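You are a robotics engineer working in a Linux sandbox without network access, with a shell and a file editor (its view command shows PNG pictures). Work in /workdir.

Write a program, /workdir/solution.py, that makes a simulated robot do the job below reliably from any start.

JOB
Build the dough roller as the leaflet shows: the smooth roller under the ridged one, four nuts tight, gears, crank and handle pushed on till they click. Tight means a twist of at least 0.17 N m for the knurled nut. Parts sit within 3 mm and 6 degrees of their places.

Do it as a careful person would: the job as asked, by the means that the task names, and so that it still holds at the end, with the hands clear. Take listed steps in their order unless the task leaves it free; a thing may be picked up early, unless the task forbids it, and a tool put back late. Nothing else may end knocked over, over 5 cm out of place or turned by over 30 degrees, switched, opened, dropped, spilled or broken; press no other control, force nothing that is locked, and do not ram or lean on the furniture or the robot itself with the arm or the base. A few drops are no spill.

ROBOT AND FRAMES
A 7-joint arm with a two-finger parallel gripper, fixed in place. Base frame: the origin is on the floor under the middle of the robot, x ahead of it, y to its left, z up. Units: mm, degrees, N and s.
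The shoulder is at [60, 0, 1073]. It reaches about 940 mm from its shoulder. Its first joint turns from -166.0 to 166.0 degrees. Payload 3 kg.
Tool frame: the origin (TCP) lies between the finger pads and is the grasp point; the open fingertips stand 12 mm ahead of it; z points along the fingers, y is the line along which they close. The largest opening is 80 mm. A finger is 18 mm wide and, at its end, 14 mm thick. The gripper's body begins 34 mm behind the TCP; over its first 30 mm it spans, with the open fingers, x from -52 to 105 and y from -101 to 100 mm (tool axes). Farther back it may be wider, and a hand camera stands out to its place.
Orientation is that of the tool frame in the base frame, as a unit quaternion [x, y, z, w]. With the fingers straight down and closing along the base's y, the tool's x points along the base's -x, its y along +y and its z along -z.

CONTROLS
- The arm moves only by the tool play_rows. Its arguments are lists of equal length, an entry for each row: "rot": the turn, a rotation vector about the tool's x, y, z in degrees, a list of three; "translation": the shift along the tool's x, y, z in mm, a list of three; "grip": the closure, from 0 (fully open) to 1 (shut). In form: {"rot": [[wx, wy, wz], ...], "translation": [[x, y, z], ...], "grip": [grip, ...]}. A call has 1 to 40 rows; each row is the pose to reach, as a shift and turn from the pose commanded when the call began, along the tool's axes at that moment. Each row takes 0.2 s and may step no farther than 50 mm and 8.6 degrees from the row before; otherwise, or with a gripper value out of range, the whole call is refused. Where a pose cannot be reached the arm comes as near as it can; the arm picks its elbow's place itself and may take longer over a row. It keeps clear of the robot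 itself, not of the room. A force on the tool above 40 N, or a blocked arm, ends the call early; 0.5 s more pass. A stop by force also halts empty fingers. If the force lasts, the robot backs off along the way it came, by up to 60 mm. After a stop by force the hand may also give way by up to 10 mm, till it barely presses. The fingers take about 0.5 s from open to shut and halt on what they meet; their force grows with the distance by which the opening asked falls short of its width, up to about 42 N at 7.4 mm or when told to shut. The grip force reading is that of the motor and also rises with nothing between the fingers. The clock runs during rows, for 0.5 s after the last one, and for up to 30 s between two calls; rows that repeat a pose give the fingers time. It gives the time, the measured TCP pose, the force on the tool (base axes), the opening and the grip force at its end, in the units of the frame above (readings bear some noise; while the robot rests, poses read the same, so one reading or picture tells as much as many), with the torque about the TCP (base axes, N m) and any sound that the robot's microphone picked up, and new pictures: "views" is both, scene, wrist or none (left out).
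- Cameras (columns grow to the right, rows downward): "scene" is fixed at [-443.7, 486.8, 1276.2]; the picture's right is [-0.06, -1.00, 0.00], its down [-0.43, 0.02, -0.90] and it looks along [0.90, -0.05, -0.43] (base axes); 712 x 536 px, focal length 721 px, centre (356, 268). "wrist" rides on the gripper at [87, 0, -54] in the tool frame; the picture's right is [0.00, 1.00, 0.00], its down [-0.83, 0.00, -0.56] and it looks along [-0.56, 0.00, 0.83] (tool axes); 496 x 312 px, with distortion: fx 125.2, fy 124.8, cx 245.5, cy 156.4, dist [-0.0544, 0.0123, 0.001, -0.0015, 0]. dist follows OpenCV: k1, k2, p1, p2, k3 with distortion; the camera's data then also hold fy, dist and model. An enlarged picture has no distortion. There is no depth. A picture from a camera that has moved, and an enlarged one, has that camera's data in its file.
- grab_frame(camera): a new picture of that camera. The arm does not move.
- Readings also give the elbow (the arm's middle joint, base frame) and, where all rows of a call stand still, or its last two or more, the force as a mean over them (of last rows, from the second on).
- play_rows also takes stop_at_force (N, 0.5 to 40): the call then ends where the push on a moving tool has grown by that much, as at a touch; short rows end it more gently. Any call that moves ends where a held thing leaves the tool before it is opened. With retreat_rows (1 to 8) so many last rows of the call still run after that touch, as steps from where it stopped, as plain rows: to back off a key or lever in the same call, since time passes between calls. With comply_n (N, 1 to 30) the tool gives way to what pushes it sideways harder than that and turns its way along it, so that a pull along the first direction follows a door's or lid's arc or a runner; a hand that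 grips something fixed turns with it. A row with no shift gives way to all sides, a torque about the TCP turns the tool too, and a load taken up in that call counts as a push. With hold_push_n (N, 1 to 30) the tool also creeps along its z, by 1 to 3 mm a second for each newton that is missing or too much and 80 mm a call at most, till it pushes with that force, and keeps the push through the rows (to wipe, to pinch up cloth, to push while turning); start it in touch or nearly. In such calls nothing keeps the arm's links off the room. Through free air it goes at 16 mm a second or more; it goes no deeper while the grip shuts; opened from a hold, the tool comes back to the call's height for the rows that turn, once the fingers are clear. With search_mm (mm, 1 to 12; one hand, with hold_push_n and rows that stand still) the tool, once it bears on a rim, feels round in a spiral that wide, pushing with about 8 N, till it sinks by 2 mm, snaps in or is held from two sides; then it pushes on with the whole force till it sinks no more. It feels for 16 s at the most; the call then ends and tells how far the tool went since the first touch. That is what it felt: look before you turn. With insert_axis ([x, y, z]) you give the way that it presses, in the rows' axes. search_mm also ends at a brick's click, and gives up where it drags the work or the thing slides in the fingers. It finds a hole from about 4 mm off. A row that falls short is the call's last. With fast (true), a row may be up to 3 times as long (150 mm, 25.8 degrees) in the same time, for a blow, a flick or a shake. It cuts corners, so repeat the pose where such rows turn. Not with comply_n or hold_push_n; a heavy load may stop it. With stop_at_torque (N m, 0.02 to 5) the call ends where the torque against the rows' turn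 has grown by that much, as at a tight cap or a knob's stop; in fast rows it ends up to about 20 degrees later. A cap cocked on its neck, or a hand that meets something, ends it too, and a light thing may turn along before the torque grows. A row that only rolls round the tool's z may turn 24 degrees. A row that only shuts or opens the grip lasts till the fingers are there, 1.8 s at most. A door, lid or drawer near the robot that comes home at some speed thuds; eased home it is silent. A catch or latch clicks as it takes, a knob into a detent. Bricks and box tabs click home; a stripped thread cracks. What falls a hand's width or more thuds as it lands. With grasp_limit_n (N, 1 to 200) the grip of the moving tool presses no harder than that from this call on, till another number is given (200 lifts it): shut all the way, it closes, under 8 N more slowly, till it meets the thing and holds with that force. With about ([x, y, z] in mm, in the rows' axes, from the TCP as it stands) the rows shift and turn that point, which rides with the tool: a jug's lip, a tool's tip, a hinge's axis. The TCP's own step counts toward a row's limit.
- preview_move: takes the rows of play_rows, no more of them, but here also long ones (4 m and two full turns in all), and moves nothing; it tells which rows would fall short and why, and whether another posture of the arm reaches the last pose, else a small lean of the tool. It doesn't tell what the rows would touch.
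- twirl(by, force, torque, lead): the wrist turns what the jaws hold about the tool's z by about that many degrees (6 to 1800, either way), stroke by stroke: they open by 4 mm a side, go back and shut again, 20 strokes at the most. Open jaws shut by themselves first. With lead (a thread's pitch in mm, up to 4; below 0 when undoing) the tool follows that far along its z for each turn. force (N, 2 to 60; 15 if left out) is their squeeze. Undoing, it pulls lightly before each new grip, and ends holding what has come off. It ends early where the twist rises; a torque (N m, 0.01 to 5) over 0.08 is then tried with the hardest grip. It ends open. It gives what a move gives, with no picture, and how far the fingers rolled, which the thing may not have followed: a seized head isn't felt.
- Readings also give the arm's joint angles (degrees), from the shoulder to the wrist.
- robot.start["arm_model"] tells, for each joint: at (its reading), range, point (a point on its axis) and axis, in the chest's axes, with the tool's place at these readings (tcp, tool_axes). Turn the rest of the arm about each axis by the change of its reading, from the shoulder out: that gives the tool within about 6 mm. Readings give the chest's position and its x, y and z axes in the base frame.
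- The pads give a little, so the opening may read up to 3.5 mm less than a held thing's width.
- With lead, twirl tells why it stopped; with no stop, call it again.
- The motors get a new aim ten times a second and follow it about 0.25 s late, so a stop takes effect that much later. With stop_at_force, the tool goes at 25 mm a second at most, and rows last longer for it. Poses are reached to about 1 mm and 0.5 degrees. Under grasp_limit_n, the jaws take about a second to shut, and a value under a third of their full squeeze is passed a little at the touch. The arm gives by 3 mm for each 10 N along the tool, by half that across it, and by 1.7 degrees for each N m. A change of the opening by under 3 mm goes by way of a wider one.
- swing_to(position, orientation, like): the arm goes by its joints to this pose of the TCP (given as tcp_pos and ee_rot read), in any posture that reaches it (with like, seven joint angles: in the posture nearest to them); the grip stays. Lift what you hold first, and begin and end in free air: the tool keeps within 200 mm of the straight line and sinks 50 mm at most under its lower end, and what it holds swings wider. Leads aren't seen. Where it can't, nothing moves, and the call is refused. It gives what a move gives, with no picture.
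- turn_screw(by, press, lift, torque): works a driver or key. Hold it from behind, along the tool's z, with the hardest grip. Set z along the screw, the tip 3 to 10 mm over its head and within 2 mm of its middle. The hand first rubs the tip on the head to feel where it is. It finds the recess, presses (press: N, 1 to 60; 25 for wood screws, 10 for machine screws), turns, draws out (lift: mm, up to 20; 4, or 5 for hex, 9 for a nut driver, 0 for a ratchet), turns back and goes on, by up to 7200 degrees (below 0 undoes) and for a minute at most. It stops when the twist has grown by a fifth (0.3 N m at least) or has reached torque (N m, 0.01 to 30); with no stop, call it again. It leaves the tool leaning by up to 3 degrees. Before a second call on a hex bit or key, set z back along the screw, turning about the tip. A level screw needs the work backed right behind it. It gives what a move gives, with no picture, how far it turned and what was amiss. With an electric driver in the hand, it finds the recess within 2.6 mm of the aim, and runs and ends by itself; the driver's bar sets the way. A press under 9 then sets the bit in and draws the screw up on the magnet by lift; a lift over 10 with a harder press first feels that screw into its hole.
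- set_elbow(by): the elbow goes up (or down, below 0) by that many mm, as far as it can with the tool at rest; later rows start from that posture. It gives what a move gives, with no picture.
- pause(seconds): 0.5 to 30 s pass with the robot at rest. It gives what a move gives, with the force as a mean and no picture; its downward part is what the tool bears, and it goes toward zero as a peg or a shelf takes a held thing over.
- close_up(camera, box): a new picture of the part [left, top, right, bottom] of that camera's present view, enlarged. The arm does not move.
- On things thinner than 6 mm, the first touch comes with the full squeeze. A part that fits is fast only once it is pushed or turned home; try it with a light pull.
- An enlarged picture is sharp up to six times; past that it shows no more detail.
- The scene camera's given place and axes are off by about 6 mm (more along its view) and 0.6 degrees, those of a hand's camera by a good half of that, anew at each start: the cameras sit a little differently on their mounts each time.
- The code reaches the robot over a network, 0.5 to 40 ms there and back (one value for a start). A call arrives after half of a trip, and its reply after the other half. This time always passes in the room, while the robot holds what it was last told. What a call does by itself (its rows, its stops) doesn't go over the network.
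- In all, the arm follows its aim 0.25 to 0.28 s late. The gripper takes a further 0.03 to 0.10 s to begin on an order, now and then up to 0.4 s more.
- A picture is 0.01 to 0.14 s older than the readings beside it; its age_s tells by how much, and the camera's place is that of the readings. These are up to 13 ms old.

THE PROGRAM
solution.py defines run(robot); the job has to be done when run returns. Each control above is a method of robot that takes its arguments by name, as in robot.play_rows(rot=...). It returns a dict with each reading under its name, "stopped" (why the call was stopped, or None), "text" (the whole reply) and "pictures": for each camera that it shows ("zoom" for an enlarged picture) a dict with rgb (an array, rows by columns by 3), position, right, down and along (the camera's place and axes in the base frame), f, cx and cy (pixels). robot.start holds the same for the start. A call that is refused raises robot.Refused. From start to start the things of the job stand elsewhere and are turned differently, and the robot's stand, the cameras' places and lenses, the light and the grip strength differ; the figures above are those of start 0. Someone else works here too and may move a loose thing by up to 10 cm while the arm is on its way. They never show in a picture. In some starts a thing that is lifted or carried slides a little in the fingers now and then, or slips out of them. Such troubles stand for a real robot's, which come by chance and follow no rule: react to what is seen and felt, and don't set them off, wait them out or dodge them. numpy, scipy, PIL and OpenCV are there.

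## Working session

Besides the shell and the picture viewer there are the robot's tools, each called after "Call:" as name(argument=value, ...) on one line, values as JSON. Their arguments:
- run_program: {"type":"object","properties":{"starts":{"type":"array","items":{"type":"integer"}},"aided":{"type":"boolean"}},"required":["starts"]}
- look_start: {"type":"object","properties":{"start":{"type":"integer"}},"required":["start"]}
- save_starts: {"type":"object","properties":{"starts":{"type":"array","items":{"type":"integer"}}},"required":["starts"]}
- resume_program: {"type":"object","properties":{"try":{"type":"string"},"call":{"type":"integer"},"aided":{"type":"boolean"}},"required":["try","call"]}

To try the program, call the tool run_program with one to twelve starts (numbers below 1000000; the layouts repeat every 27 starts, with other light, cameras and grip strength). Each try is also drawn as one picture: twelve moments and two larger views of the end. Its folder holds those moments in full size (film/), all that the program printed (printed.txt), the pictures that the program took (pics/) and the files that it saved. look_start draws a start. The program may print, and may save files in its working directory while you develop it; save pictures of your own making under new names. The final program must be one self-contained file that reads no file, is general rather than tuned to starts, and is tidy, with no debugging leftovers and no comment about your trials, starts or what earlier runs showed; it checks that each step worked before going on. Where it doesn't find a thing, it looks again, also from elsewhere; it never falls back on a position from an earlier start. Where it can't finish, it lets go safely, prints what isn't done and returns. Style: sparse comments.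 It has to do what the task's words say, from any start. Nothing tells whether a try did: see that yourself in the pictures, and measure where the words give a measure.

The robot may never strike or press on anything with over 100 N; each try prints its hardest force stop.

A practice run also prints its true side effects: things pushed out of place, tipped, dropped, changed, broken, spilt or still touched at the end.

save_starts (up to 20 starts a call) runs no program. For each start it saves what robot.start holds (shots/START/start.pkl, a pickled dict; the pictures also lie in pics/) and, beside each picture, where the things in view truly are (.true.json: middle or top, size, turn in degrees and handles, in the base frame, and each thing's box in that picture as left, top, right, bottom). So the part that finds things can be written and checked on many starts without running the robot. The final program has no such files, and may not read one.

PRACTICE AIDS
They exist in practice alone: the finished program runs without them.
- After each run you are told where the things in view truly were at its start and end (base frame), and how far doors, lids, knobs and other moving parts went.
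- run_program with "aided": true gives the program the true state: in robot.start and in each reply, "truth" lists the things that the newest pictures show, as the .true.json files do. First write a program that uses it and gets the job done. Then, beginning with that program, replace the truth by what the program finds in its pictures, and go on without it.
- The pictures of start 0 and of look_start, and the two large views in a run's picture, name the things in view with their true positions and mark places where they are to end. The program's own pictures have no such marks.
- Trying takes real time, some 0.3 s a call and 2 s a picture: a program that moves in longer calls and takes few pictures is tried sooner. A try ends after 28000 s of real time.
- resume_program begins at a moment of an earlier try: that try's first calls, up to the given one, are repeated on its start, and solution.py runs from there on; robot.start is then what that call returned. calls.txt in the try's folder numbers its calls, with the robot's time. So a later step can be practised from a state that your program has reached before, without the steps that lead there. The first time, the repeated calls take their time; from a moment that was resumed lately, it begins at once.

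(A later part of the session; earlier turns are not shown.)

```bash
cd /workdir/dev; cat src/d_view.py src/e_search.py
```

```text
# ---------------------------------------------------------------- pictures


class View:
    """A picture with its camera; mount corrects the camera's given place."""

    def __init__(self, picture, mount=None, blockers=(), cast=None, to_frame=np.eye(4)):
        self.rgb = np.asarray(picture['rgb'])[..., :3]
        self.height, self.width = self.rgb.shape[:2]
        axes = np.column_stack([picture[k] for k in ('right', 'down', 'along')])
        self.given = to_frame @ pose(picture['position'], Rotation.from_matrix(axes).as_matrix())
        self.focal = np.array([picture['f'], picture.get('fy', picture['f'])], float)
        self.centre = np.array([picture['cx'], picture['cy']], float) - 0.5
        self.dist = np.asarray(picture.get('dist', np.zeros(5)), float)
        self.blockers, self.cast = list(blockers), cast
        self.correct(np.eye(4) if mount is None else mount)
        self._smooth = None

    def correct(self, mount):
        self.T = self.given @ mount
        self.eye = self.T[:3, 3]
        self.to_camera = inv(self.T)

    @property
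    def smooth(self):
        """Brightness and two colour differences."""
        if self._smooth is None:
            mix = np.array([[1 / 3, 1 / 3, 1 / 3], [-1.3, 0, 1.3], [-0.7, 1.4, -0.7]])
            self._smooth = cv2.GaussianBlur(cv2.transform(np.sqrt(self.rgb.astype(np.float32) + 8) * 16, mix), (0, 0), 0.8)
        return self._smooth

    def pixels(self, q):
        """Pixels of points in the camera's frame."""
        xy = q[..., :2] / np.maximum(q[..., 2:], 1.0)
        if self.dist.any():
            k1, k2, p1, p2, k3 = self.dist
            xy = np.clip(xy, -4, 4)
            x, y = xy[..., 0], xy[..., 1]
            r2 = x * x + y * y
            gain = 1 + r2 * (k1 + r2 * (k2 + r2 * k3))
            xy = np.stack([x * gain + 2 * p1 * x * y + p2 * (r2 + 2 * x * x),
                           y * gain + p1 * (r2 + 2 * y * y) + 2 * p2 * x * y], -1)
        return xy * self.focal + self.centre

    def project(self, points):
        return self.pixels(apply(self.to_camera, points))

    def inside(self, uv, margin=3):
        return ((uv > margin) & (uv < np.array([self.width, self.height]) - 1 - margin)).all(-1)

    def rays(self, uv):
        K = np.array([[self.focal[0], 0, self.centre[0]], [0, self.focal[1], self.centre[1]], [0, 0, 1]])
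        xy = cv2.undistortPointsIter(np.asarray(uv, float).reshape(-1, 1, 2), K, self.dist, None, None,
                                     (cv2.TERM_CRITERIA_COUNT, 25, 0)).reshape(-1, 2)
        return unit(np.column_stack([xy, np.ones(len(xy))]) @ self.T[:3, :3].T)

    def blocked(self, points, count=None):
        hidden = np.zeros(len(points), bool)
        for shape, T, grow in self.blockers[:count]:
            back = inv(T)
            hidden |= shape.hides(apply(back, self.eye), apply(back, points), grow)
        return hidden

    def sample(self, image, uv):
        uv = uv.astype(np.float32)
        flat = uv.reshape(len(uv), -1, 2)
        out = cv2.remap(image, flat[..., 0], flat[..., 1], cv2.INTER_LINEAR, borderMode=cv2.BORDER_REPLICATE)
        return out.reshape(uv.shape[:-1] + image.shape[2:])

    def find_edges(self, uv, normals, reach):
        """Offset along each normal to the likeliest edge, and that edge's contrast."""
        steps = np.arange(-2 * int(reach + 3), 2 * int(reach + 3) + 1) * 0.5
        along = normals[:, ::-1] * [1, -1]
        grid = (uv[:, None, None] + steps[None, :, None, None] * normals[:, None, None]
                + np.array([-1.2, 0, 1.2])[None, None, :, None] * along[:, None, None])
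        profile = self.sample(self.smooth, grid).mean(2)
        slope = np.linalg.norm(profile[:, 2:] - profile[:, :-2], axis=2)
        left, mid, right = slope[:, :-2], slope[:, 1:-1], slope[:, 2:]
        at = steps[2:-2]
        merit = np.where((mid >= left) & (mid > right), np.sqrt(mid), 0) * np.exp(-(at / reach) ** 2)
        i, best = np.arange(len(uv)), merit.argmax(1)
        l, m, r = left[i, best], mid[i, best], right[i, best]
        fine = np.clip(0.25 * (r - l) / np.maximum(2 * m - l - r, 1e-3), -0.25, 0.25)
        return at[best] + fine, np.where(merit[i, best] > 0, m, 0)


def seen_edges(view, shape, M, world=None):
    """The shape's edge points that the view shows; M takes the shape to the camera."""
    points, ways, weights = shape.outline(inv(M)[:3, 3])
    q = apply(M, points)
    uv = view.pixels(q)
    along = view.pixels(apply(M, points + 0.1 * ways)) - uv
    keep = view.inside(uv) & (q[:, 2] > 10) & (np.linalg.norm(along, axis=1) > 0.025 * view.focal[0] / np.abs(q[:, 2]))
    if view.blockers and keep.any():
        keep &= ~view.blocked(apply(view.T, q))
    return points[keep], uv[keep], unit(along[keep])[:, ::-1] * [1, -1], weights[keep]


class Fit:
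    """Parameters x, the share of edges found, their spread in pixels, and how well x is fixed."""

    def __init__(self, x, share, spread, count, sigma):
        self.x, self.share, self.spread, self.count, self.sigma = x, share, spread, count, sigma


def fit_edges(terms, loose, reaches=(4, 3, 2, 1.2, 0.8, 0.6), x0=None):
    """Fits parameters to edges. A term is (view, shape, f), where f(x) takes the shape to the camera."""
    loose = np.asarray(loose, float)
    x = np.zeros(len(loose)) if x0 is None else np.array(x0, float)
    result = Fit(x, 0.0, 9.0, 0, loose)
    for reach in reaches:
        J, e, w, prior, scale = [], [], [], [], []
        for view, shape, place in terms:
            M = place(x)
            points, uv, normals, weights = seen_edges(view, shape, M)
            if len(points) < 3:
                continue
            pixels = max(1.5, reach * view.focal[0] / np.median(apply(M, points)[:, 2]))
            offset, contrast = view.find_edges(uv, normals, min(pixels, 30))
            J.append(np.column_stack([((view.pixels(apply(place(x + d), points)) - uv) * normals).sum(1) / 0.01
                                      for d in 0.01 * np.eye(len(x))]))
            e.append(offset)
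            w.append(weights * np.clip((contrast - 0.8) / 4, 0, 1))
            prior.append(weights)
            scale.append(np.full(len(uv), pixels))
        if not J:
            return result
        J = np.vstack(J)
        e, w, prior, scale = (np.concatenate(a) for a in (e, w, prior, scale))
        dx = np.zeros(len(x))
        for width in (1.0, 0.6, 0.35, 0.35):
            robust = w / (1 + ((e - J @ dx) / np.maximum(width * scale, 0.7)) ** 2) ** 2
            H = (J.T * robust) @ J / 4 + np.diag(loose ** -2.0)
            dx = np.linalg.solve(H, J.T @ (robust * e) / 4 - x / loose ** 2)
        x = x + dx
        left = np.abs(e - J @ dx)
        near = np.clip(2.0 - left, 0, 1)
        result = Fit(x, float((w * near).sum() / prior.sum()),
                     float(np.sqrt((w * near * left ** 2).sum() / max((w * near).sum(), 1e-9))),
                     int(len(e)), np.sqrt(np.diag(np.linalg.inv(H))))
    return result


def best_fit(terms, loose, tries=0, good=0.88, **options):
    """Fits from further starting points while too few of the edges are found."""
    loose, dice = np.asarray(loose, float), np.random.default_rng(0)
    best = fit_edges(terms, loose, **options)
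    for k in range(tries):
        if best.share > good:
            break
        kick = dice.normal(size=len(loose)) * loose
        x0 = best.x + kick * (dice.random(len(loose)) < 0.4) if k % 2 else kick * 0.8
        fit = fit_edges(terms, loose, x0=x0, **options)
        best = max(best, fit, key=lambda f: f.share - 0.004 * ((f.x / loose) ** 2).sum())
    return best


def fit_pose(views, shape, T, loose=(8, 8, 8, 8, 8, 8), frame=None, **options):
    """Refines the pose T; loose gives the freedom along and about the axes of frame."""
    axes = np.eye(3) if frame is None else frame[:3, :3]

    def moved(x):
        return pose(T[:3, 3] + axes @ x[:3], turn(axes @ x[3:6]) @ T[:3, :3])

    result = best_fit([(v, shape, lambda x, v=v: v.to_camera @ moved(x)) for v in views], loose, **options)
    result.T = moved(result.x)
    return result
# ---------------------------------------------------------------- finding things


def colours(view):
    """Masks of the kit's colours, taken against the colour of the board."""
    if not hasattr(view, 'masks'):
        rgb = cv2.GaussianBlur(view.rgb.astype(np.float32), (0, 0), 0.7)
        few = rgb[::3, ::3].reshape(-1, 3)
        top, low = few.max(1), few.min(1)
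        pale = (top - low < 0.35 * top) & (top < 250) & (top > 0.5 * np.percentile(top, 90))
        white = np.median(few[pale], axis=0) if pale.mean() > 0.03 else np.full(3, 180.0)
        if view.cast is not None:
            white = view.cast * white.mean()
        glare = rgb.max(2) > 247
        rgb = (rgb / white).astype(np.float32)
        hue, sat, value = cv2.split(cv2.cvtColor(rgb, cv2.COLOR_RGB2HSV))
        hue = np.where(hue > 300, hue - 360, hue)
        pale = (sat < 0.3) & (value > 0.25) | glare & (sat < 0.4)
        view.masks = {
            'green': (hue > 95) & (hue < 176) & (sat > 0.17),
            'yellow': (hue > 34) & (hue < 80) & (sat > 0.33),
            'red': (hue < 12) & (sat > 0.3),
            'brown': (hue > 9) & (hue < 35) & (sat > 0.22),
            'black': (value < 0.5) & ((sat < 0.35) | (value < 0.15)),
            'white': pale & (value > 0.55),
            'steel': pale & (glare | (rgb[..., 2] - rgb[..., 0] > 0.03 * value)),
        }
    return view.masks


def silhouette(view, shape, T, scale=1.0):
    mask = np.zeros((int(view.height * scale), int(view.width * scale)), np.uint8)
    for hull in shape.hulls:
        q = apply(view.to_camera @ T, hull)
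        if (q[:, 2] > 10).all():
            uv = np.clip(view.pixels(q) * scale, -4000, 4000)
            cv2.fillConvexPoly(mask, cv2.convexHull(np.round(uv * 8).astype(np.int32)), 1, shift=3)
    return mask.astype(bool)


def edge_maps(view, level):
    """For each of eight directions, how near each pixel lies to such an edge; level 0 is the coarser."""
    if not hasattr(view, 'maps'):
        gx, gy = (np.array(cv2.split(cv2.Sobel(view.smooth, cv2.CV_32F, *d, scale=1 / 8))) for d in ((1, 0), (0, 1)))
        xx, xy, yy = (gx * gx).sum(0), (gx * gy).sum(0), (gy * gy).sum(0)
        size, normal = np.sqrt(xx + yy), 0.5 * np.arctan2(2 * xy, xx - yy)
        u, v = np.meshgrid(np.arange(view.width, dtype=np.float32), np.arange(view.height, dtype=np.float32))
        sides = [cv2.remap(size, u + k * np.cos(normal), v + k * np.sin(normal), cv2.INTER_LINEAR) for k in (-1, 1)]
        strength = np.clip(size - 0.7, 0, None) * (size >= np.maximum(*sides))
        strength = strength / (strength + 1.5)
        cos, sin = np.cos(2 * normal), np.sin(2 * normal)
        view.maps = np.zeros((2, 8, view.height // 2, view.width // 2), np.uint8)
        for k in range(8):
            square = np.square((1 - cos * np.float32(np.cos(k * np.pi / 4)) - sin * np.float32(np.sin(k * np.pi / 4))) / 2)
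            layer = (255 * strength * square * square).astype(np.uint8)
            layer = cv2.dilate(layer, np.ones((2, 2), np.uint8), anchor=(0, 0))[::2, ::2][:view.height // 2, :view.width // 2]
            for i, falls in enumerate(((0.92, 0.8, 0.6, 0.35), (0.55, 0.2))):
                view.maps[i, k] = np.max([layer] + [fall * cv2.dilate(layer, cv2.getStructuringElement(cv2.MORPH_ELLIPSE, (2 * r + 3,) * 2))
                                                    for r, fall in enumerate(falls)], axis=0)
    return view.maps[level]


def sphere(count):
    k = np.arange(count) + 0.5
    z = 1 - 2 * k / count
    return np.column_stack([np.sqrt(1 - z * z) * np.cos(2.39996 * k), np.sqrt(1 - z * z) * np.sin(2.39996 * k), z])


SIGHTS = sphere(140)


def template(kind):
    """For each of SIGHTS, rows of an edge point, its direction, a point on the paint and one just beside the part."""
    if not hasattr(kind, 'template'):
        shape, rows, dice = kind.shape, [], np.random.default_rng(0)
        for sight in SIGHTS:
            eye = shape.middle + 350 * sight
            points, ways, weights = shape.outline(eye)
            normals = np.cross(ways, sight)
            total = np.cumsum(weights * np.linalg.norm(normals, axis=1))
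            i = np.searchsorted(total, (np.arange(60) + 0.5) / 60 * total[-1])
            beside = np.vstack([points + 6 * unit(normals), points - 6 * unit(normals)])
            beside = beside[~shape.hides(eye, eye + 2 * (beside - eye), 3.0)]
            rows.append(np.stack([points[i], ways[i], dice.choice(kind.paint, 60), dice.choice(beside, 60)], 1))
        kind.template = np.array(rows, np.float32)
    return kind.template


def in_view(view, points):
    q = apply(view.to_camera, points)
    uv = view.pixels(q)
    seen = view.inside(uv, 1) & (q[..., 2] > 20)
    uv = np.where(seen[..., None], uv + 0.5, 0).astype(int)
    return uv, seen & ~covered(view)[uv[..., 1], uv[..., 0]]


def covered(view):
    """Pixels that show the hand."""
    if not hasattr(view, 'cover'):
        view.cover = np.zeros((view.height, view.width), bool)
        if view.blockers:
            grid = np.dstack(np.meshgrid(np.arange(2, view.width + 2, 4), np.arange(2, view.height + 2, 4)))
            hidden = view.blocked(view.eye + 400 * view.rays(grid), 1).reshape(grid.shape[:2])
            view.cover = np.kron(hidden, np.ones((4, 4), bool))[:view.height, :view.width]
    return view.cover


def colour_score(views, colour, points):
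    """For each set of points, the share that has this colour in the views that show it."""
    hits, looks = np.zeros(len(points)), np.zeros(len(points))
    for view in views:
        uv, seen = in_view(view, points)
        hits += (colours(view)[colour][uv[..., 1], uv[..., 0]] & seen).mean(1)
        looks += seen.mean(1)
    return hits / (looks + 0.1)


def match(views, kind, R, p, level=1, stride=1):
    """For each pose (R, p), how well edges and colour agree with such a part."""
    sums = np.zeros((6, len(p)))
    samples = template(kind)[:, ::stride]
    for view in views:
        maps, mask = edge_maps(view, level), colours(view)[kind.colour]
        shown = np.flatnonzero(in_view(view, p + R @ kind.shape.middle)[1])
        for i in np.array_split(shown, len(shown) // 2000 + 1) if len(shown) else ():
            turned = (view.to_camera[:3, :3] @ R[i]).astype(np.float32)
            origin = apply(view.to_camera, p[i]).astype(np.float32)[:, None]
            rows = samples[(-(origin @ turned)[:, 0] @ SIGHTS.T).argmax(1)]
            rows = (turned @ rows.reshape(len(i), -1, 3).transpose(0, 2, 1)).reshape(len(i), 3, -1, 4).transpose(1, 3, 0, 2)
            q = rows[:, [0, 2, 3]] + origin.T[:, None, 0, :, None]
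            xy = q[:2] / np.maximum(q[2], 1)
            along = rows[:2, 1] - xy[:, 0] * rows[2, 1]
            way = (np.arctan2(along[1], along[0]) * np.float32(8 / np.pi) + 16.5).astype(np.int32) & 7
            u, v = ((xy[k] * np.float32(view.focal[k]) + np.float32(view.centre[k] + 0.5)).astype(np.int32) for k in (0, 1))
            seen = (u > 0) & (u < view.width - 1) & (v > 0) & (v < view.height - 1)
            u, v = u * seen, v * seen
            seen &= ~covered(view)[v, u]
            edges = (maps[way, v[0] >> 1, u[0] >> 1] - np.float32(0.4) * maps[way ^ 4, v[0] >> 1, u[0] >> 1]) / 255
            sums[0, i] += (edges * seen[0]).mean(1)
            sums[1:3, i] += (mask[v[1:], u[1:]] & seen[1:]).mean(2)
            sums[3:, i] += seen.mean(2)
    edges, paint, spill = sums[:3] / (sums[3:] + [[0.4], [0.05], [0.05]])
    return edges * paint * (1 if kind.colour == 'white' else 1 - 0.7 * spill)


def distinct(score, R, p, count, apart):
    """The best poses that differ from each other."""
    order, chosen = np.argsort(-score)[:40 * count], []
    while len(order) and len(chosen) < count:
        i = order[0]
        chosen.append(i)
        order = order[(np.linalg.norm(p[order] - p[i], axis=1) > apart) | (np.abs(R[order] - R[i]).max((1, 2)) > 0.4)]
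    return R[chosen], p[chosen]


def polish(views, kind, R, p, level, steps, lean):
    """Random descent from each pose."""
    dice = np.random.default_rng(0)
    for step in steps:
        tries = 24
        x = dice.normal(size=(len(p), tries, 6)) * step * np.array([1, 1, 0.7, *np.array([lean, lean, 1]) / kind.shape.radius])
        x[:, 0] = 0
        x = x.reshape(-1, 6)
        Rs = Rotation.from_rotvec(x[:, 3:]).as_matrix() @ np.repeat(R, tries, 0)
        ps = np.repeat(p, tries, 0) + x[:, :3]
        score = match(views, kind, Rs, ps, level, 2 - level).reshape(-1, tries)
        best = score.argmax(1) + tries * np.arange(len(p))
        R, p = Rs[best], ps[best]
    return score.max(1), R, p


def search(views, kind, spots, rests, heights):
    """Likely poses of a kind that rests in one of these ways, near these spots of its support."""
    Rs, ps = [], []
    for (up, lift, period), height in itertools.product(rests, heights):
        centres = spots + (lift + height) * Z
        centres = centres[colour_score(views, kind.colour, centres[:, None]) > 0.45]
        turns = np.array([turn(Z, a) @ align(up, Z) for a in np.linspace(0, period, int(period * kind.shape.radius / 900) + 1, endpoint=False)])
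        Rs.append(np.tile(turns, (len(centres), 1, 1)))
        ps.append(np.repeat(centres, len(turns), 0) - Rs[-1] @ kind.paint.mean(0))
    R, p = np.vstack(Rs), np.vstack(ps)
    if not len(p):
        return []
    for stride, count in ((6, 6000), (2, 600)):
        best = np.argsort(-match(views, kind, R, p, 0, stride))[:count]
        R, p = R[best], p[best]
    R, p = distinct(match(views, kind, R, p, 0), R, p, 30, 12)
    R, p = distinct(*polish(views, kind, R, p, 0, (3, 3, 2), 0.7), 16, 8)
    R, p = distinct(*polish(views, kind, R, p, 1, (2, 2, 1.5, 1), 0.7), 10, 8)
    return [pose(a, b) for a, b in zip(p, R)]


def green_blobs(view):
    green = cv2.morphologyEx(colours(view)['green'].astype(np.uint8), cv2.MORPH_CLOSE, np.ones((3, 3), np.uint8))
    green = cv2.morphologyEx(green, cv2.MORPH_OPEN, np.ones((3, 3), np.uint8))
    count, labels, stats, centres = cv2.connectedComponentsWithStats(green)
    order = 1 + np.argsort(-stats[1:, cv2.CC_STAT_AREA])[:8]
    return [(labels == i, view.rays(centres[i])[0]) for i in order if stats[i, cv2.CC_STAT_AREA] > 150]


def find_base(views, shoulder):
    """Rough poses of the green base, likeliest first, from its outline in two pictures."""
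    plate = Shape().box((-100, -75, 0), (100, 75, PLATE), edges=False).done()
    found = []
    for pair in itertools.product(*map(green_blobs, views)):
        off_ray = [np.eye(3) - np.outer(ray, ray) for _, ray in pair]
        middle = np.linalg.solve(sum(off_ray), sum(P @ v.eye for P, v in zip(off_ray, views)))
        if max(norm(P @ (middle - v.eye)) for P, v in zip(off_ray, views)) > 45 or norm(middle - shoulder) > 1000:
            continue

        def overlap(x):
            masks = [silhouette(v, plate, pose(x[:3], turn(Z, x[3]))) for v in views]
            return np.mean([(mask & blob).sum() / (mask | blob).sum() for mask, (blob, _) in zip(masks, pair)])

        x = max((np.array([*(middle - 10 * Z), yaw]) for yaw in range(0, 180, 10)), key=overlap)
        score = overlap(x)
        for step in (8, 8, 4, 4, 2) if score > 0.3 else ():
            for d in np.vstack([np.eye(4), -np.eye(4)]):
                trial = overlap(x + step * d)
                if trial > score:
                    x, score = x + step * d, trial
        facing = turn(Z, x[3]) @ Y @ (x[:3] - shoulder) > 0
        found.append((score, pose(x[:3], turn(Z, x[3] + (0 if facing else 180)))))
    return sorted(found, key=lambda f: -f[0])
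```

```bash
cd /workdir/dev; cat src/f_arm.py src/g_survey.py src/h_world.py
```

```text
# ---------------------------------------------------------------- arm

CAMERA = np.array([87.0, 0.0, -53.0])
SIGHT = unit([-0.56, 0.0, 0.83])
BODY = [((-20, -103, -128), (20, 103, -34)), ((-44, -44, -255), (44, 44, -100)), ((-32, -32, -100), (32, 32, -86)),
        ((-52, -17, -85), (-29, 17, -39)), ((69, -15, -82), (107, 15, -41)),
        ((28, -6, -100), (52, 6, -75)), ((50, -6, -90), (76, 6, -64))]


def hand_boxes(opening):
    """Low and high corners of the hand's boxes in the tool's frame; the first four are the fingers."""
    w = opening / 2
    fingers = [((-9, w, -8), (9, w + 14, 12)), ((-9, -w - 14, -8), (9, -w, 12)),
               ((-10.5, w + 1, -34), (10.5, w + 26, -8)), ((-10.5, -w - 26, -34), (10.5, -w - 1, -8))]
    return np.array(fingers + BODY, float)


def hand_shape(opening):
    s = Shape()
    for lo, hi in hand_boxes(opening)[:5]:
        s.box(lo, hi, edges=False)
    return s.done()


def spin_of(T):
    """The heading that the hand's camera would look along with the lean taken out."""
    x, z = T[..., :3, 0], T[..., :3, 2]
    return heading((z - Z) * x[..., 2:] / (z[..., 2:] - 1) - x)


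def tool_axes(spin, lean=(0, 0, 0)):
    return turn(lean) @ turn(Z, spin) @ DOWN


class Kinematics:
    """The arm's joints, in the frame that to_frame leads to from the robot's."""

    def __init__(self, start, to_frame):
        model = start['arm_model']
        chest = to_frame @ pose(start['chest position'], np.array(start['chest axes']).T)
        self.rest = np.array(model['at'], float)
        self.range = np.array(model['range'], float)
        self.range[3, 0] = 30.0
        self.points = apply(chest, model['point'])
        self.axes = unit(np.array(model['axis']) @ chest[:3, :3].T)
        self.tool = to_frame @ pose(start['tcp_pos'], Rotation.from_quat(start['ee_rot']).as_matrix())
        self.shoulder, self.ahead = self.points[0], heading(chest[:3, 0])

    def forward(self, q):
        R, t = np.tile(np.eye(3), (len(q), 1, 1)), np.zeros((len(q), 3))
        points, axes = [], []
        for j in range(7):
            points.append(R @ self.points[j] + t)
            axes.append(R @ self.axes[j])
            R = R @ Rotation.from_rotvec(np.radians(q[:, j] - self.rest[j])[:, None] * self.axes[j]).as_matrix()
            t = points[-1] - R @ self.points[j]
        return R @ self.tool[:3, :3], R @ self.tool[:3, 3] + t, np.stack(points, 1), np.stack(axes, 1)

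    def solve(self, poses):
        """Joint angles, room to the joints' ends (below 0: out of reach), and the joints' places."""
        poses = np.asarray(poses).reshape(-1, 4, 4)
        q = np.tile([0.0, 25, 0, 105, 0, 50, 0], (len(poses), 1))
        azimuth = heading(poses[:, :3, 3] - 150 * poses[:, :3, 2] - self.shoulder)
        q[:, 0] = wrap(azimuth - self.ahead)
        q[:, 6] = wrap(azimuth - spin_of(poses) + 45) - 45
        ease = np.array([1, 1, 0.6, 1, 1, 1, 1])
        for _ in range(20):
            R, p, points, axes = self.forward(q)
            miss = np.hstack([(poses[:, :3, 3] - p) / 300,
                              Rotation.from_matrix(poses[:, :3, :3] @ R.transpose(0, 2, 1)).as_rotvec()])
            J = np.concatenate([np.cross(axes, p[:, None] - points) / 300, axes], 2) * ease[:, None]
            step = np.degrees(J @ np.linalg.solve(J.transpose(0, 2, 1) @ J + 1e-3 * np.eye(6), miss[..., None]))[..., 0] * ease
            q = np.clip(q + step / np.maximum(1, np.abs(step).max(1, keepdims=True) / 20), *self.range.T)
        room = np.minimum(q - self.range[:, 0], self.range[:, 1] - q).min(1)
        error = 300 * np.linalg.norm(miss, axis=1)
        return q, np.where(error < 1, room, -error), points


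def between(A, B, count):
    turning = rotvec(B[:3, :3] @ A[:3, :3].T)
    return [pose(A[:3, 3] + k * (B[:3, 3] - A[:3, 3]), turn(turning * k) @ A[:3, :3])
            for k in (np.arange(count) + 1) / count]


def line(A, B, step=40.0):
    return between(A, B, int(max(norm(B[:3, 3] - A[:3, 3]) / step, norm(rotvec(inv(A) @ B)) / 8)) + 1)


class Arm:
    """The robot's arm and hand camera, with poses in a frame of choice."""

    def __init__(self, robot):
        self.robot = robot
        self.camera = View(robot.start['pictures']['wrist'])
        self.mount, self.cast = np.eye(4), None
        self.reply, self.heard = robot.start, ''
        self.to_frame = np.eye(4)
        self.rebase(np.eye(4))
        self.aim_opening(self.width)

    def rebase(self, T):
        self.to_frame = inv(T) @ self.to_frame
        self.kinematics = Kinematics(self.robot.start, self.to_frame)
        self.take(self.reply)

    def take(self, reply):
        self.reply = reply
        self.T = self.to_frame @ pose(reply['tcp_pos'], Rotation.from_quat(reply['ee_rot']).as_matrix())
        self.width = reply['grip_width']
        self.force = self.to_frame[:3, :3] @ reply.get('mean force', reply['wrist_force'])
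        self.q = np.array(reply['joint angles'], float)
        self.stopped = reply.get('stopped')
        self.text = reply.get('text', '').lower()
        self.heard += self.text
        return not self.stopped

    def play(self, poses, **options):
        """Runs through these tool poses and comes to rest; false if the robot stopped on the way."""
        while poses:
            back = inv(self.T)
            rows, poses = [back @ T for T in poses[:38]], poses[38:]
            rows += rows[-1:] * 2
            if not self.take(self.robot.play_rows(rot=[rotvec(D).tolist() for D in rows],
                                                  translation=[D[:3, 3].tolist() for D in rows],
                                                  grip=[self.closure] * len(rows), **options)):
                return False
            if poses:
                poses = line(self.T, poses[0], 45) + poses[1:]
        return True

    def move(self, T, step=40.0, **options):
        return self.play(line(self.T, T, step), **options)

    def shift(self, d, step=40.0, **options):
        return self.move(shifted(self.T, d), step, **options)

    def off(self, T):
        return norm(T[:3, 3] - self.T[:3, 3]), norm(rotvec(inv(T) @ self.T))

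    def push(self, direction, force, **options):
        """Bears on something with a steady force."""
        return self.play([self.T], hold_push_n=force, insert_axis=(direction @ self.T[:3, :3]).tolist(), **options)

    def aim_opening(self, opening):
        self.closure = float(np.clip(1 - opening / 80, 0, 1))

    def grip(self, opening, **options):
        self.aim_opening(opening)
        return self.play([self.T], **options)

    def reaches(self, T, room=3.0):
        return self.kinematics.solve(T)[1].min() > room

    def travel(self, T, height):
        """Up to that height, round the shoulder, and down to T; false if it did not get there."""
        start, over = raised(self.T, height), raised(T, height)
        rising = line(self.T, start, 30) + [start] if start[2, 3] > self.T[2, 3] + 3 else []
        if not self.play(rising + self.arc(start, over)):
            return False
        like = self.kinematics.solve(over)[0][0]
        if self.off(over)[0] > 12 or self.off(over)[1] > 4:
            note('swing', self.off(over), self.q, like)  # dev
            if not self.swing(over, like):
                return False
        elif abs(self.q[2] - like[2]) > 30:
            self.take(self.robot.set_elbow(by=150))
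            note('elbow', self.off(over), self.q, like)  # dev
        return T[2, 3] > height - 3 and self.off(T)[0] < 5 or self.play(line(self.T, over, 10) + line(over, T, 30))

    def swing(self, T, like):
        T = inv(self.to_frame) @ T
        try:
            return self.take(self.robot.swing_to(position=T[:3, 3].tolist(), like=like.tolist(),
                                                 orientation=Rotation.from_matrix(T[:3, :3]).as_quat().tolist()))
        except self.robot.Refused:
            return False

    def arc(self, A, B):
        centre = self.kinematics.shoulder
        ends = []
        for T, near in ((A, -self.q[6]), (B, -self.kinematics.solve(B)[0][0, 6])):
            d = T[:3, 3] - centre
            azimuth = self.kinematics.ahead + wrap(heading(d) - self.kinematics.ahead)
            lean = turn(Z, -azimuth) @ rotvec(align(-Z, T[:3, 2]))
            ends.append(np.array([azimuth, norm(d[:2]), d[2], near + wrap(spin_of(T) - azimuth - near), *lean]))

        def at(k):
            s = ends[0] + k * (ends[1] - ends[0])
            about = turn(Z, s[0])
            return pose(centre + about @ [s[1], 0, s[2]], about @ tool_axes(s[3], s[4:]))

        probe = [at(k) for k in np.linspace(0, 1, 7)]
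        need = max(max(norm(a[:3, 3] - b[:3, 3]) / 44, norm(rotvec(inv(a) @ b)) / 8) for a, b in zip(probe, probe[1:]))
        steps = np.ones(int(6 * need) + 1)
        if len(steps) > 1:
            steps = np.concatenate([[0.5], steps[1:], [0.5]])
        return [at(k) for k in np.cumsum(steps) / steps.sum()]

    def view(self, picture):
        view = View(picture, self.mount, [(hand_shape(self.width), self.T, 1.5)], self.cast, self.to_frame)
        view.hand = (self.T, self.width)  # dev
        return view

    def wide_picture(self):
        return self.view(self.robot.grab_frame(camera='wrist')['pictures']['wrist'])

    def picture(self, points, zoom=6.0):
        """An enlarged picture of the hand's camera round these points."""
        q = (apply(inv(self.T), points) - CAMERA) @ np.column_stack([Y, np.cross(SIGHT, Y), SIGHT])
        xy = q[:, :2] / np.maximum(q[:, 2:], 20)
        r2 = np.minimum((xy ** 2).sum(1, keepdims=True), 4)
        camera = self.camera
        uv = xy * (1 + r2 * (camera.dist[0] + r2 * camera.dist[1])) * camera.focal + camera.centre
        size = np.array([camera.width, camera.height], float)
        uv = np.clip(uv, 0, size)
        half = size / 2 * np.clip((np.ptp(uv, axis=0) / size).max(), 1 / zoom, 0.95)
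        middle = np.clip((uv.min(0) + uv.max(0)) / 2, half, size - half)
        reply = self.robot.close_up(camera='wrist', box=[*(middle - half).tolist(), *(middle + half).tolist()])
        return self.view(reply['pictures']['zoom'])
# ---------------------------------------------------------------- the base and the camera's mount


class Trouble(Exception):
    """A step that did not work."""


def look_pose(target, R, distance):
    return pose(target - R @ (CAMERA + distance * SIGHT), R)


def around(shape, T, margin):
    return apply(T, shape.corners + margin * np.sign(shape.corners - shape.middle))


def locate_base(arm):
    scene, shoulder = View(arm.robot.start['pictures']['scene']), arm.kinematics.shoulder
    guesses = find_base([scene, arm.camera], shoulder)
    for attempt, azimuth in enumerate((0, 35, -35, 70, 15, -15, 50, -50)):
        if guesses:
            offset = guesses[0][1][:3, 3] - shoulder
            azimuth, radius = heading(offset) + 8 * (attempt % 3), np.clip(norm(offset[:2]) - 130 + 40 * (attempt % 3), 330, 650)
        else:
            radius = 420
        arm.travel(pose(shoulder + turn(Z, azimuth) @ [radius, 0, 0], tool_axes(azimuth)), shoulder[2])
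        guesses = find_base([scene, arm.wide_picture()], shoulder)
        if guesses:
            T = guesses[0][1]
            view = arm.picture(around(BASE, T, 50))
            away = unit(T[:3, 3] - scene.eye)
            fit = max((fit_pose([view], BASE, shifted(T, d * away), (25, 25, 25, 0.5, 0.5, 5),
                                reaches=(20, 16, 12, 9, 6, 4, 3, 2, 1.2)) for d in (0, -25, 25, -50, 50)), key=lambda f: f.share)
            note('base', guesses[0][0], fit.share, fit.spread, fit.T[:3, 3])  # dev
            if fit.share > 0.72:
                return fit.T
            guesses = guesses[attempt % 2:]
    raise Trouble('the base was not found')


def board_colour(views):
    points = np.array([(x, y, 0) for x in range(-200, 201, 10) for y in range(-120, 121, 10) if abs(x) > 110 or abs(y) > 85])
    rgb = np.vstack([v.rgb[uv[seen, 1], uv[seen, 0]] for v in views for uv, seen in [in_view(v, points)]]).astype(float)
    rgb = rgb[(rgb.max(1) < 245) & (rgb.max(1) > 50)]
    return np.median(rgb / rgb.mean(1, keepdims=True), axis=0)


def touch_plate(arm):
    """By how much the base's plate lies higher than the pictures say."""
    T = max((pose((0, 0, PLATE + 12), tool_axes(spin)) for spin in (0, 180)), key=lambda T: arm.kinematics.solve(T)[1][0])
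    arm.aim_opening(0)
    arm.travel(shifted(T, 20 * Z), 200)
    arm.move(shifted(T, -6 * Z), 4, stop_at_force=3)
    arm.push(-Z, 4)
    error = arm.T[2, 3] - T[2, 3]
    note('touch', error, arm.force)  # dev
    felt = arm.force[2] > 1.5 and abs(error) < 5
    arm.aim_opening(80)
    arm.shift(10 * Z)
    return error if felt else 0.0


def calibrate(arm):
    """Fits the camera's mount and the base together, from all round, and takes the kit's frame."""
    arm.rebase(locate_base(arm))
    views = []
    for spin, lean in ((0, 22), (90, 25), (90, -22), (250, 0), (180, 22)):
        T = look_pose((0, 0, 70), tool_axes(spin, lean * X), 340)
        if arm.reaches(T) and arm.travel(T, 230):
            views.append(arm.picture(around(BASE, np.eye(4), 15)))

    def adjust(loose, reaches):
        terms = [(v, BASE, lambda x, v=v: inv(v.given @ arm.mount @ twist(x[6:])) @ twist(x[:6])) for v in views]
        fit = best_fit(terms, loose, 20, 0.9, reaches=reaches)
        note('mount', fit.x, fit.share, fit.spread, len(views))  # dev
        if fit.share < 0.7:
            raise Trouble('the base could not be measured')
        arm.mount = arm.mount @ twist(fit.x[6:])
        rebase(twist(fit.x[:6]))

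    def rebase(T):
        arm.rebase(T)
        for view in views:
            view.given = inv(T) @ view.given
            view.correct(arm.mount)

    adjust((7, 7, 7, 0.3, 0.3, 1.5, 4, 4, 6, 0.5, 0.5, 0.5), (12, 9, 6, 4, 3, 2, 1.2, 0.8, 0.6, 0.6))
    error = touch_plate(arm)
    arm.mount = arm.mount @ pose(-error * np.array([0, np.cross(SIGHT, Y)[2], SIGHT[2]]))
    rebase(pose(error * Z))
    adjust((1, 1, 0.03, 0.03, 0.03, 0.3, 2, 2, 2, 0.3, 0.3, 0.3), (1.5, 1, 0.8, 0.6))
    note('frame', inv(arm.to_frame)[:3, 3], np.degrees(inv(arm.to_frame)[:2, 2]))  # dev
    for view in views:
        view.blockers = []
    arm.cast = board_colour(views)


def within_reach(arm, T):
    inward = unit((arm.kinematics.shoulder - T[:3, 3]) * [1, 1, 0])
    poses = [shifted(T, d * inward) for d in range(0, 400, 25)]
    return poses[int(np.argmax(arm.kinematics.solve(poses)[1] > 6))]


def survey(arm, stations):
    """Enlarged pictures of the work surface from these (x, spin)."""
    views = []
    for x, spin in stations:
        if not arm.travel(within_reach(arm, pose((x, -20, 300), tool_axes(spin))), 300):
            continue
        for ahead, side in itertools.product((-100, 110), (-170, 170) if spin == 90 else (-70, 70)):
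            cell = [(x, -10, 20) + turn(Z, spin) @ [ahead + 130 * a, side + 190 * b, 0] for a, b in SIGNS]
            if abs(np.mean(cell, 0)[0]) < 520:
                views.append(arm.picture(cell))
    return views
# ---------------------------------------------------------------- what stands where


class Thing:
    def __init__(self, kind, T):
        self.kind, self.shape, self.built = kind, kind.shape, False
        self.failed = []
        self.put(T)

    def put(self, T):
        """Takes a new pose; a round part's turn about its axis is set level."""
        axis = self.kind.axis
        if axis is not None:
            way = T[:3, :3] @ axis
            facing = turn(Z, heading(way)) if axis[0] else np.eye(3)
            T = pose(T[:3, 3], align(facing @ axis, way) @ facing)
        self.T = T

    @property
    def middle(self):
        return apply(self.T, self.shape.middle)

    @property
    def corners(self):
        return apply(self.T, self.shape.corners)


def floor_at(points, margin=2.0):
    on_board = ((points[..., :2] > BOARD[0] - margin) & (points[..., :2] < BOARD[1] + margin)).all(-1)
    return np.where(on_board, 0.0, TABLE)


def gaps(points, poses, lo, hi):
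    """For each pose, the least distance from the points to boxes that ride with it."""
    least = np.full(len(poses), 99.0)
    lo, hi = (np.broadcast_to(a, (len(poses),) + a.shape[-2:]).astype(np.float32) for a in (lo, hi))
    middle, half = (lo + hi) / 2, (hi - lo) / 2
    for i in np.array_split(np.arange(len(poses)), len(poses) // 60 + 1) if len(poses) else ():
        corners = box_corners(poses[i], lo[i], hi[i]).reshape(-1, 3)
        near = points[((points > corners.min(0) - 30) & (points < corners.max(0) + 30)).all(1)]
        if len(near):
            q = (poses[i, :3, :3].transpose(0, 2, 1) @ (near.T - poses[i, :3, 3:])).astype(np.float32)
            for b in range(lo.shape[1]):
                d = np.abs(q - middle[i, b, :, None]) - half[i, b, :, None]
                least[i] = np.minimum(least[i], np.maximum(np.maximum(d[:, 0], d[:, 1]), d[:, 2]).min(1))
    return np.minimum(least, 30)


def box_corners(poses, lo, hi):
    pick = np.array(list(itertools.product((False, True), repeat=3)))
    corners = np.where(pick, hi[..., None, :], lo[..., None, :]).reshape(len(poses), 8 * lo.shape[-2], 3)
    return corners @ poses[:, :3, :3].transpose(0, 2, 1) + poses[:, None, :3, 3]


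def jaw_boxes(inner, outer):
    """The hand's boxes, with the fingers anywhere between two openings."""
    inner, outer = np.broadcast_arrays(np.atleast_1d(inner) / 2, np.atleast_1d(outer) / 2)
    lo, hi = (np.tile(corner, (len(inner), 1, 1)) for corner in hand_boxes(0).transpose(1, 0, 2))
    lo[:, [0, 2], 1] += inner[:, None]
    hi[:, [0, 2], 1] += outer[:, None]
    lo[:, [1, 3], 1] -= outer[:, None]
    hi[:, [1, 3], 1] -= inner[:, None]
    return lo, hi


class World:
    def __init__(self):
        self.base = np.eye(4)
        self.things = []
        self.cradles = []
        self.unknown = []

    def bodies(self, *without):
        return ([(BASE, self.base), (EASEL, np.eye(4))] + [(kind.cradle, T) for kind, T in self.cradles]
                + [(t.shape, t.T) for t in self.things if t not in without])

    def points(self, *without):
        return np.vstack([apply(T, shape.skin) for shape, T in self.bodies(*without) + [(CLUTTER, T) for T in self.unknown]])

    def loose(self, kind=None):
        return [t for t in self.things if not t.built and kind in (None, t.kind)]

    def built(self, kind=None):
        return [t for t in self.things if t.built and kind in (None, t.kind)]

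    def missing(self, kind):
        return kind.count - len(self.loose(kind)) - len(self.built(kind))

    def move_base(self, D):
        self.base = D @ self.base
        for thing in self.built():
            thing.T = D @ thing.T

    def note_cradle(self, thing):
        kind, T = thing.kind, thing.T
        if kind.cradle and abs(T[2, 3] + kind.cradle.lo[2]) < 3.5 and abs(T[2, 0]) < 0.08:
            self.cradles = [(k, P) for k, P in self.cradles if k is not kind or norm(P[:3, 3] - T[:3, 3]) > 30]
            self.cradles.append((kind, pose((*T[:2, 3], -kind.cradle.lo[2]), turn(Z, heading(T[:3, 0])))))

    def clashes(self, kind, T):
        paint = apply(T, kind.paint)
        return any(shape.holds(apply(inv(P), paint), 1.0).mean() > 0.15 for shape, P in self.bodies() if shape is not kind.cradle)


def hand_room(points, poses, inner, outer):
    """The hand's least distance from the points and the work surface."""
    lo, hi = (np.broadcast_to(a, (len(poses),) + a.shape[1:]) for a in jaw_boxes(inner, outer))
    corners = box_corners(poses, lo, hi)
    room = (corners[..., 2] - floor_at(corners)).min(1) + 0.5
    for part in (slice(0, 4), slice(4, None)):
        i = np.flatnonzero(room > 0)
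        room[i] = np.minimum(room[i], gaps(points, poses[i], lo[i, part], hi[i, part]))
    return room


def load_room(points, poses, shape):
    """The least distance of a carried shape at these poses from the points."""
    return gaps(points, poses, np.array([h.min(0) for h in shape.hulls]), np.array([h.max(0) for h in shape.hulls]))


def arm_room(points, joints):
    """The least distance of the wrist and forearm from the points and the work surface."""
    centres = np.stack([joints[:, 5] + k * (joints[:, 3] - joints[:, 5]) for k in (0, 0.25, 0.5)], 1)
    high = points[points[:, 2] > 30][::3]
    return np.minimum(cKDTree(high).query(centres)[0], centres[..., 2]).min(1) - 75


def at_rest(kind, T):
    """The nearby pose in which the part would lie level on the board, the table or its cradle, if there is one."""
    ups = [S[:3, :3] @ up for up, _, _ in kind.rests for S in kind.symmetry]
    if kind.axis is not None:
        level = T[2, :3] - (T[2, :3] @ kind.axis) * kind.axis
        ups += [unit(level)] if norm(level) > 0.5 else []
    up = T[:3, :3] @ max(ups, key=lambda u: T[2, :3] @ u)
    R = align(up, Z) @ T[:3, :3]
    drop = -(kind.shape.corners @ R[2]).min()
    heights = [drop + floor_at(T[:3, 3])] + ([-kind.cradle.lo[2]] if kind.cradle and abs(R[2, 0]) < 0.1 else [])
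    return [pose((*T[:2, 3], z), R) for z in heights if abs(z - T[2, 3]) < 7 and angle(up, Z) < 12]


def refine(views, kind, T, reaches=(3, 2, 1.5, 1, 0.7), tries=0):
    """The best fit near T; lying level counts for a little more than leaning."""
    free = fit_pose(views, kind.shape, T, (5, 5, 4, 4, 4, 5), reaches=reaches, tries=tries)
    level = [fit_pose(views, kind.shape, P, (3, 3, 0.4, 0.2, 0.2, 5), reaches=reaches[-4:]) for P in at_rest(kind, free.T)]
    return max(level + [free], key=lambda f: f.share - 0.04 * (f is free))


def evidence(views, shape, T, rival):
    """Edges found less edges missed, among those that the rival pose would not have."""
    total = 0.0
    others = cKDTree(apply(rival, shape.rows[:, :3]))
    for view in views:
        M = view.to_camera @ T
        points, uv, normals, weights = seen_edges(view, shape, M)
        own = (others.query(apply(T, points))[0] > 2.2) & (cKDTree(shape.rows[:, :3]).query(points)[0] < 0.01) if len(points) else []
        if np.any(own):
            scale = view.focal[0] / norm(M[:3, 3])
            offset, contrast = view.find_edges(uv[own], normals[own], max(1.5, 0.8 * scale))
            hit = np.clip((contrast - 1) / 5, 0, 1) * (np.abs(offset) < max(1.2, 0.7 * scale))
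            total += min(1.0, scale / 2) * (weights[own] * (hit - 0.4)).sum()
    return total


def right_way_round(views, kind, T, trust=0.0):
    for twin in kind.twins:
        rival = T @ twin
        lead = evidence(views, kind.shape, T, rival) - evidence(views, kind.shape, rival, T) + 0.7 * (T[2, 2] - rival[2, 2]) * (kind.axis is None)
        note('  twin', kind.name, lead, T[2, 2])  # dev
        if lead + trust < 0:
            T = rival
    return T


def agreement(views, kind, T):
    return match(views, kind, T[None, :3, :3], T[None, :3, 3])[0]


def locate(views, kind, spots, rests, heights, world):
    """Poses of the missing parts of a kind, which clash with nothing known."""
    found = []
    for T in search(views, kind, spots, rests, heights):
        if not world.clashes(kind, T):
            fit = refine(views, kind, T, (3, 2, 1.5, 1))
            agreed = agreement(views, kind, fit.T)
            skin = apply(fit.T, kind.shape.skin)
            if fit.share > 0.45 and agreed > 0.22 and (skin[:, 2] - floor_at(skin, -8)).min() > -4:
                found.append((fit.share + agreed, fit.T))
    chosen = []
    for merit, T in sorted(found, key=lambda f: -f[0]):
        paint = apply(T, kind.paint)
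        if len(chosen) < world.missing(kind) and not any(kind.shape.holds(apply(inv(P), paint), 2.0).any() for P in chosen):
            note('  found', kind.name, merit, T[:3, 3], T[2, :3])  # dev
            chosen.append(right_way_round(views, kind, T))
    return chosen


def update(world, views, spots, heights=(0, -10), thorough=False):
    """Strikes out the loose parts that these views do not show where they were, and looks for the missing ones."""
    for thing in world.loose():
        paint = apply(thing.T, thing.kind.paint)
        clear = [v for v in views if in_view(v, paint)[1].all() and
                 not any(shape.hides(apply(inv(T), v.eye), apply(inv(T), paint)).mean() > 0.3 for shape, T in world.bodies(thing))]
        if clear and agreement(clear, thing.kind, thing.T) < 0.1:
            note('  gone', thing.kind.name, thing.T[:3, 3], agreement(clear, thing.kind, thing.T))  # dev
            world.things.remove(thing)
    world.unknown = []
    for kind in KINDS:
        if world.missing(kind):
            for T in locate(views, kind, spots, kind.rests if thorough else kind.usual, heights, world):
                world.things.append(Thing(kind, T))
                if not thorough:
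                    world.note_cradle(world.things[-1])
```

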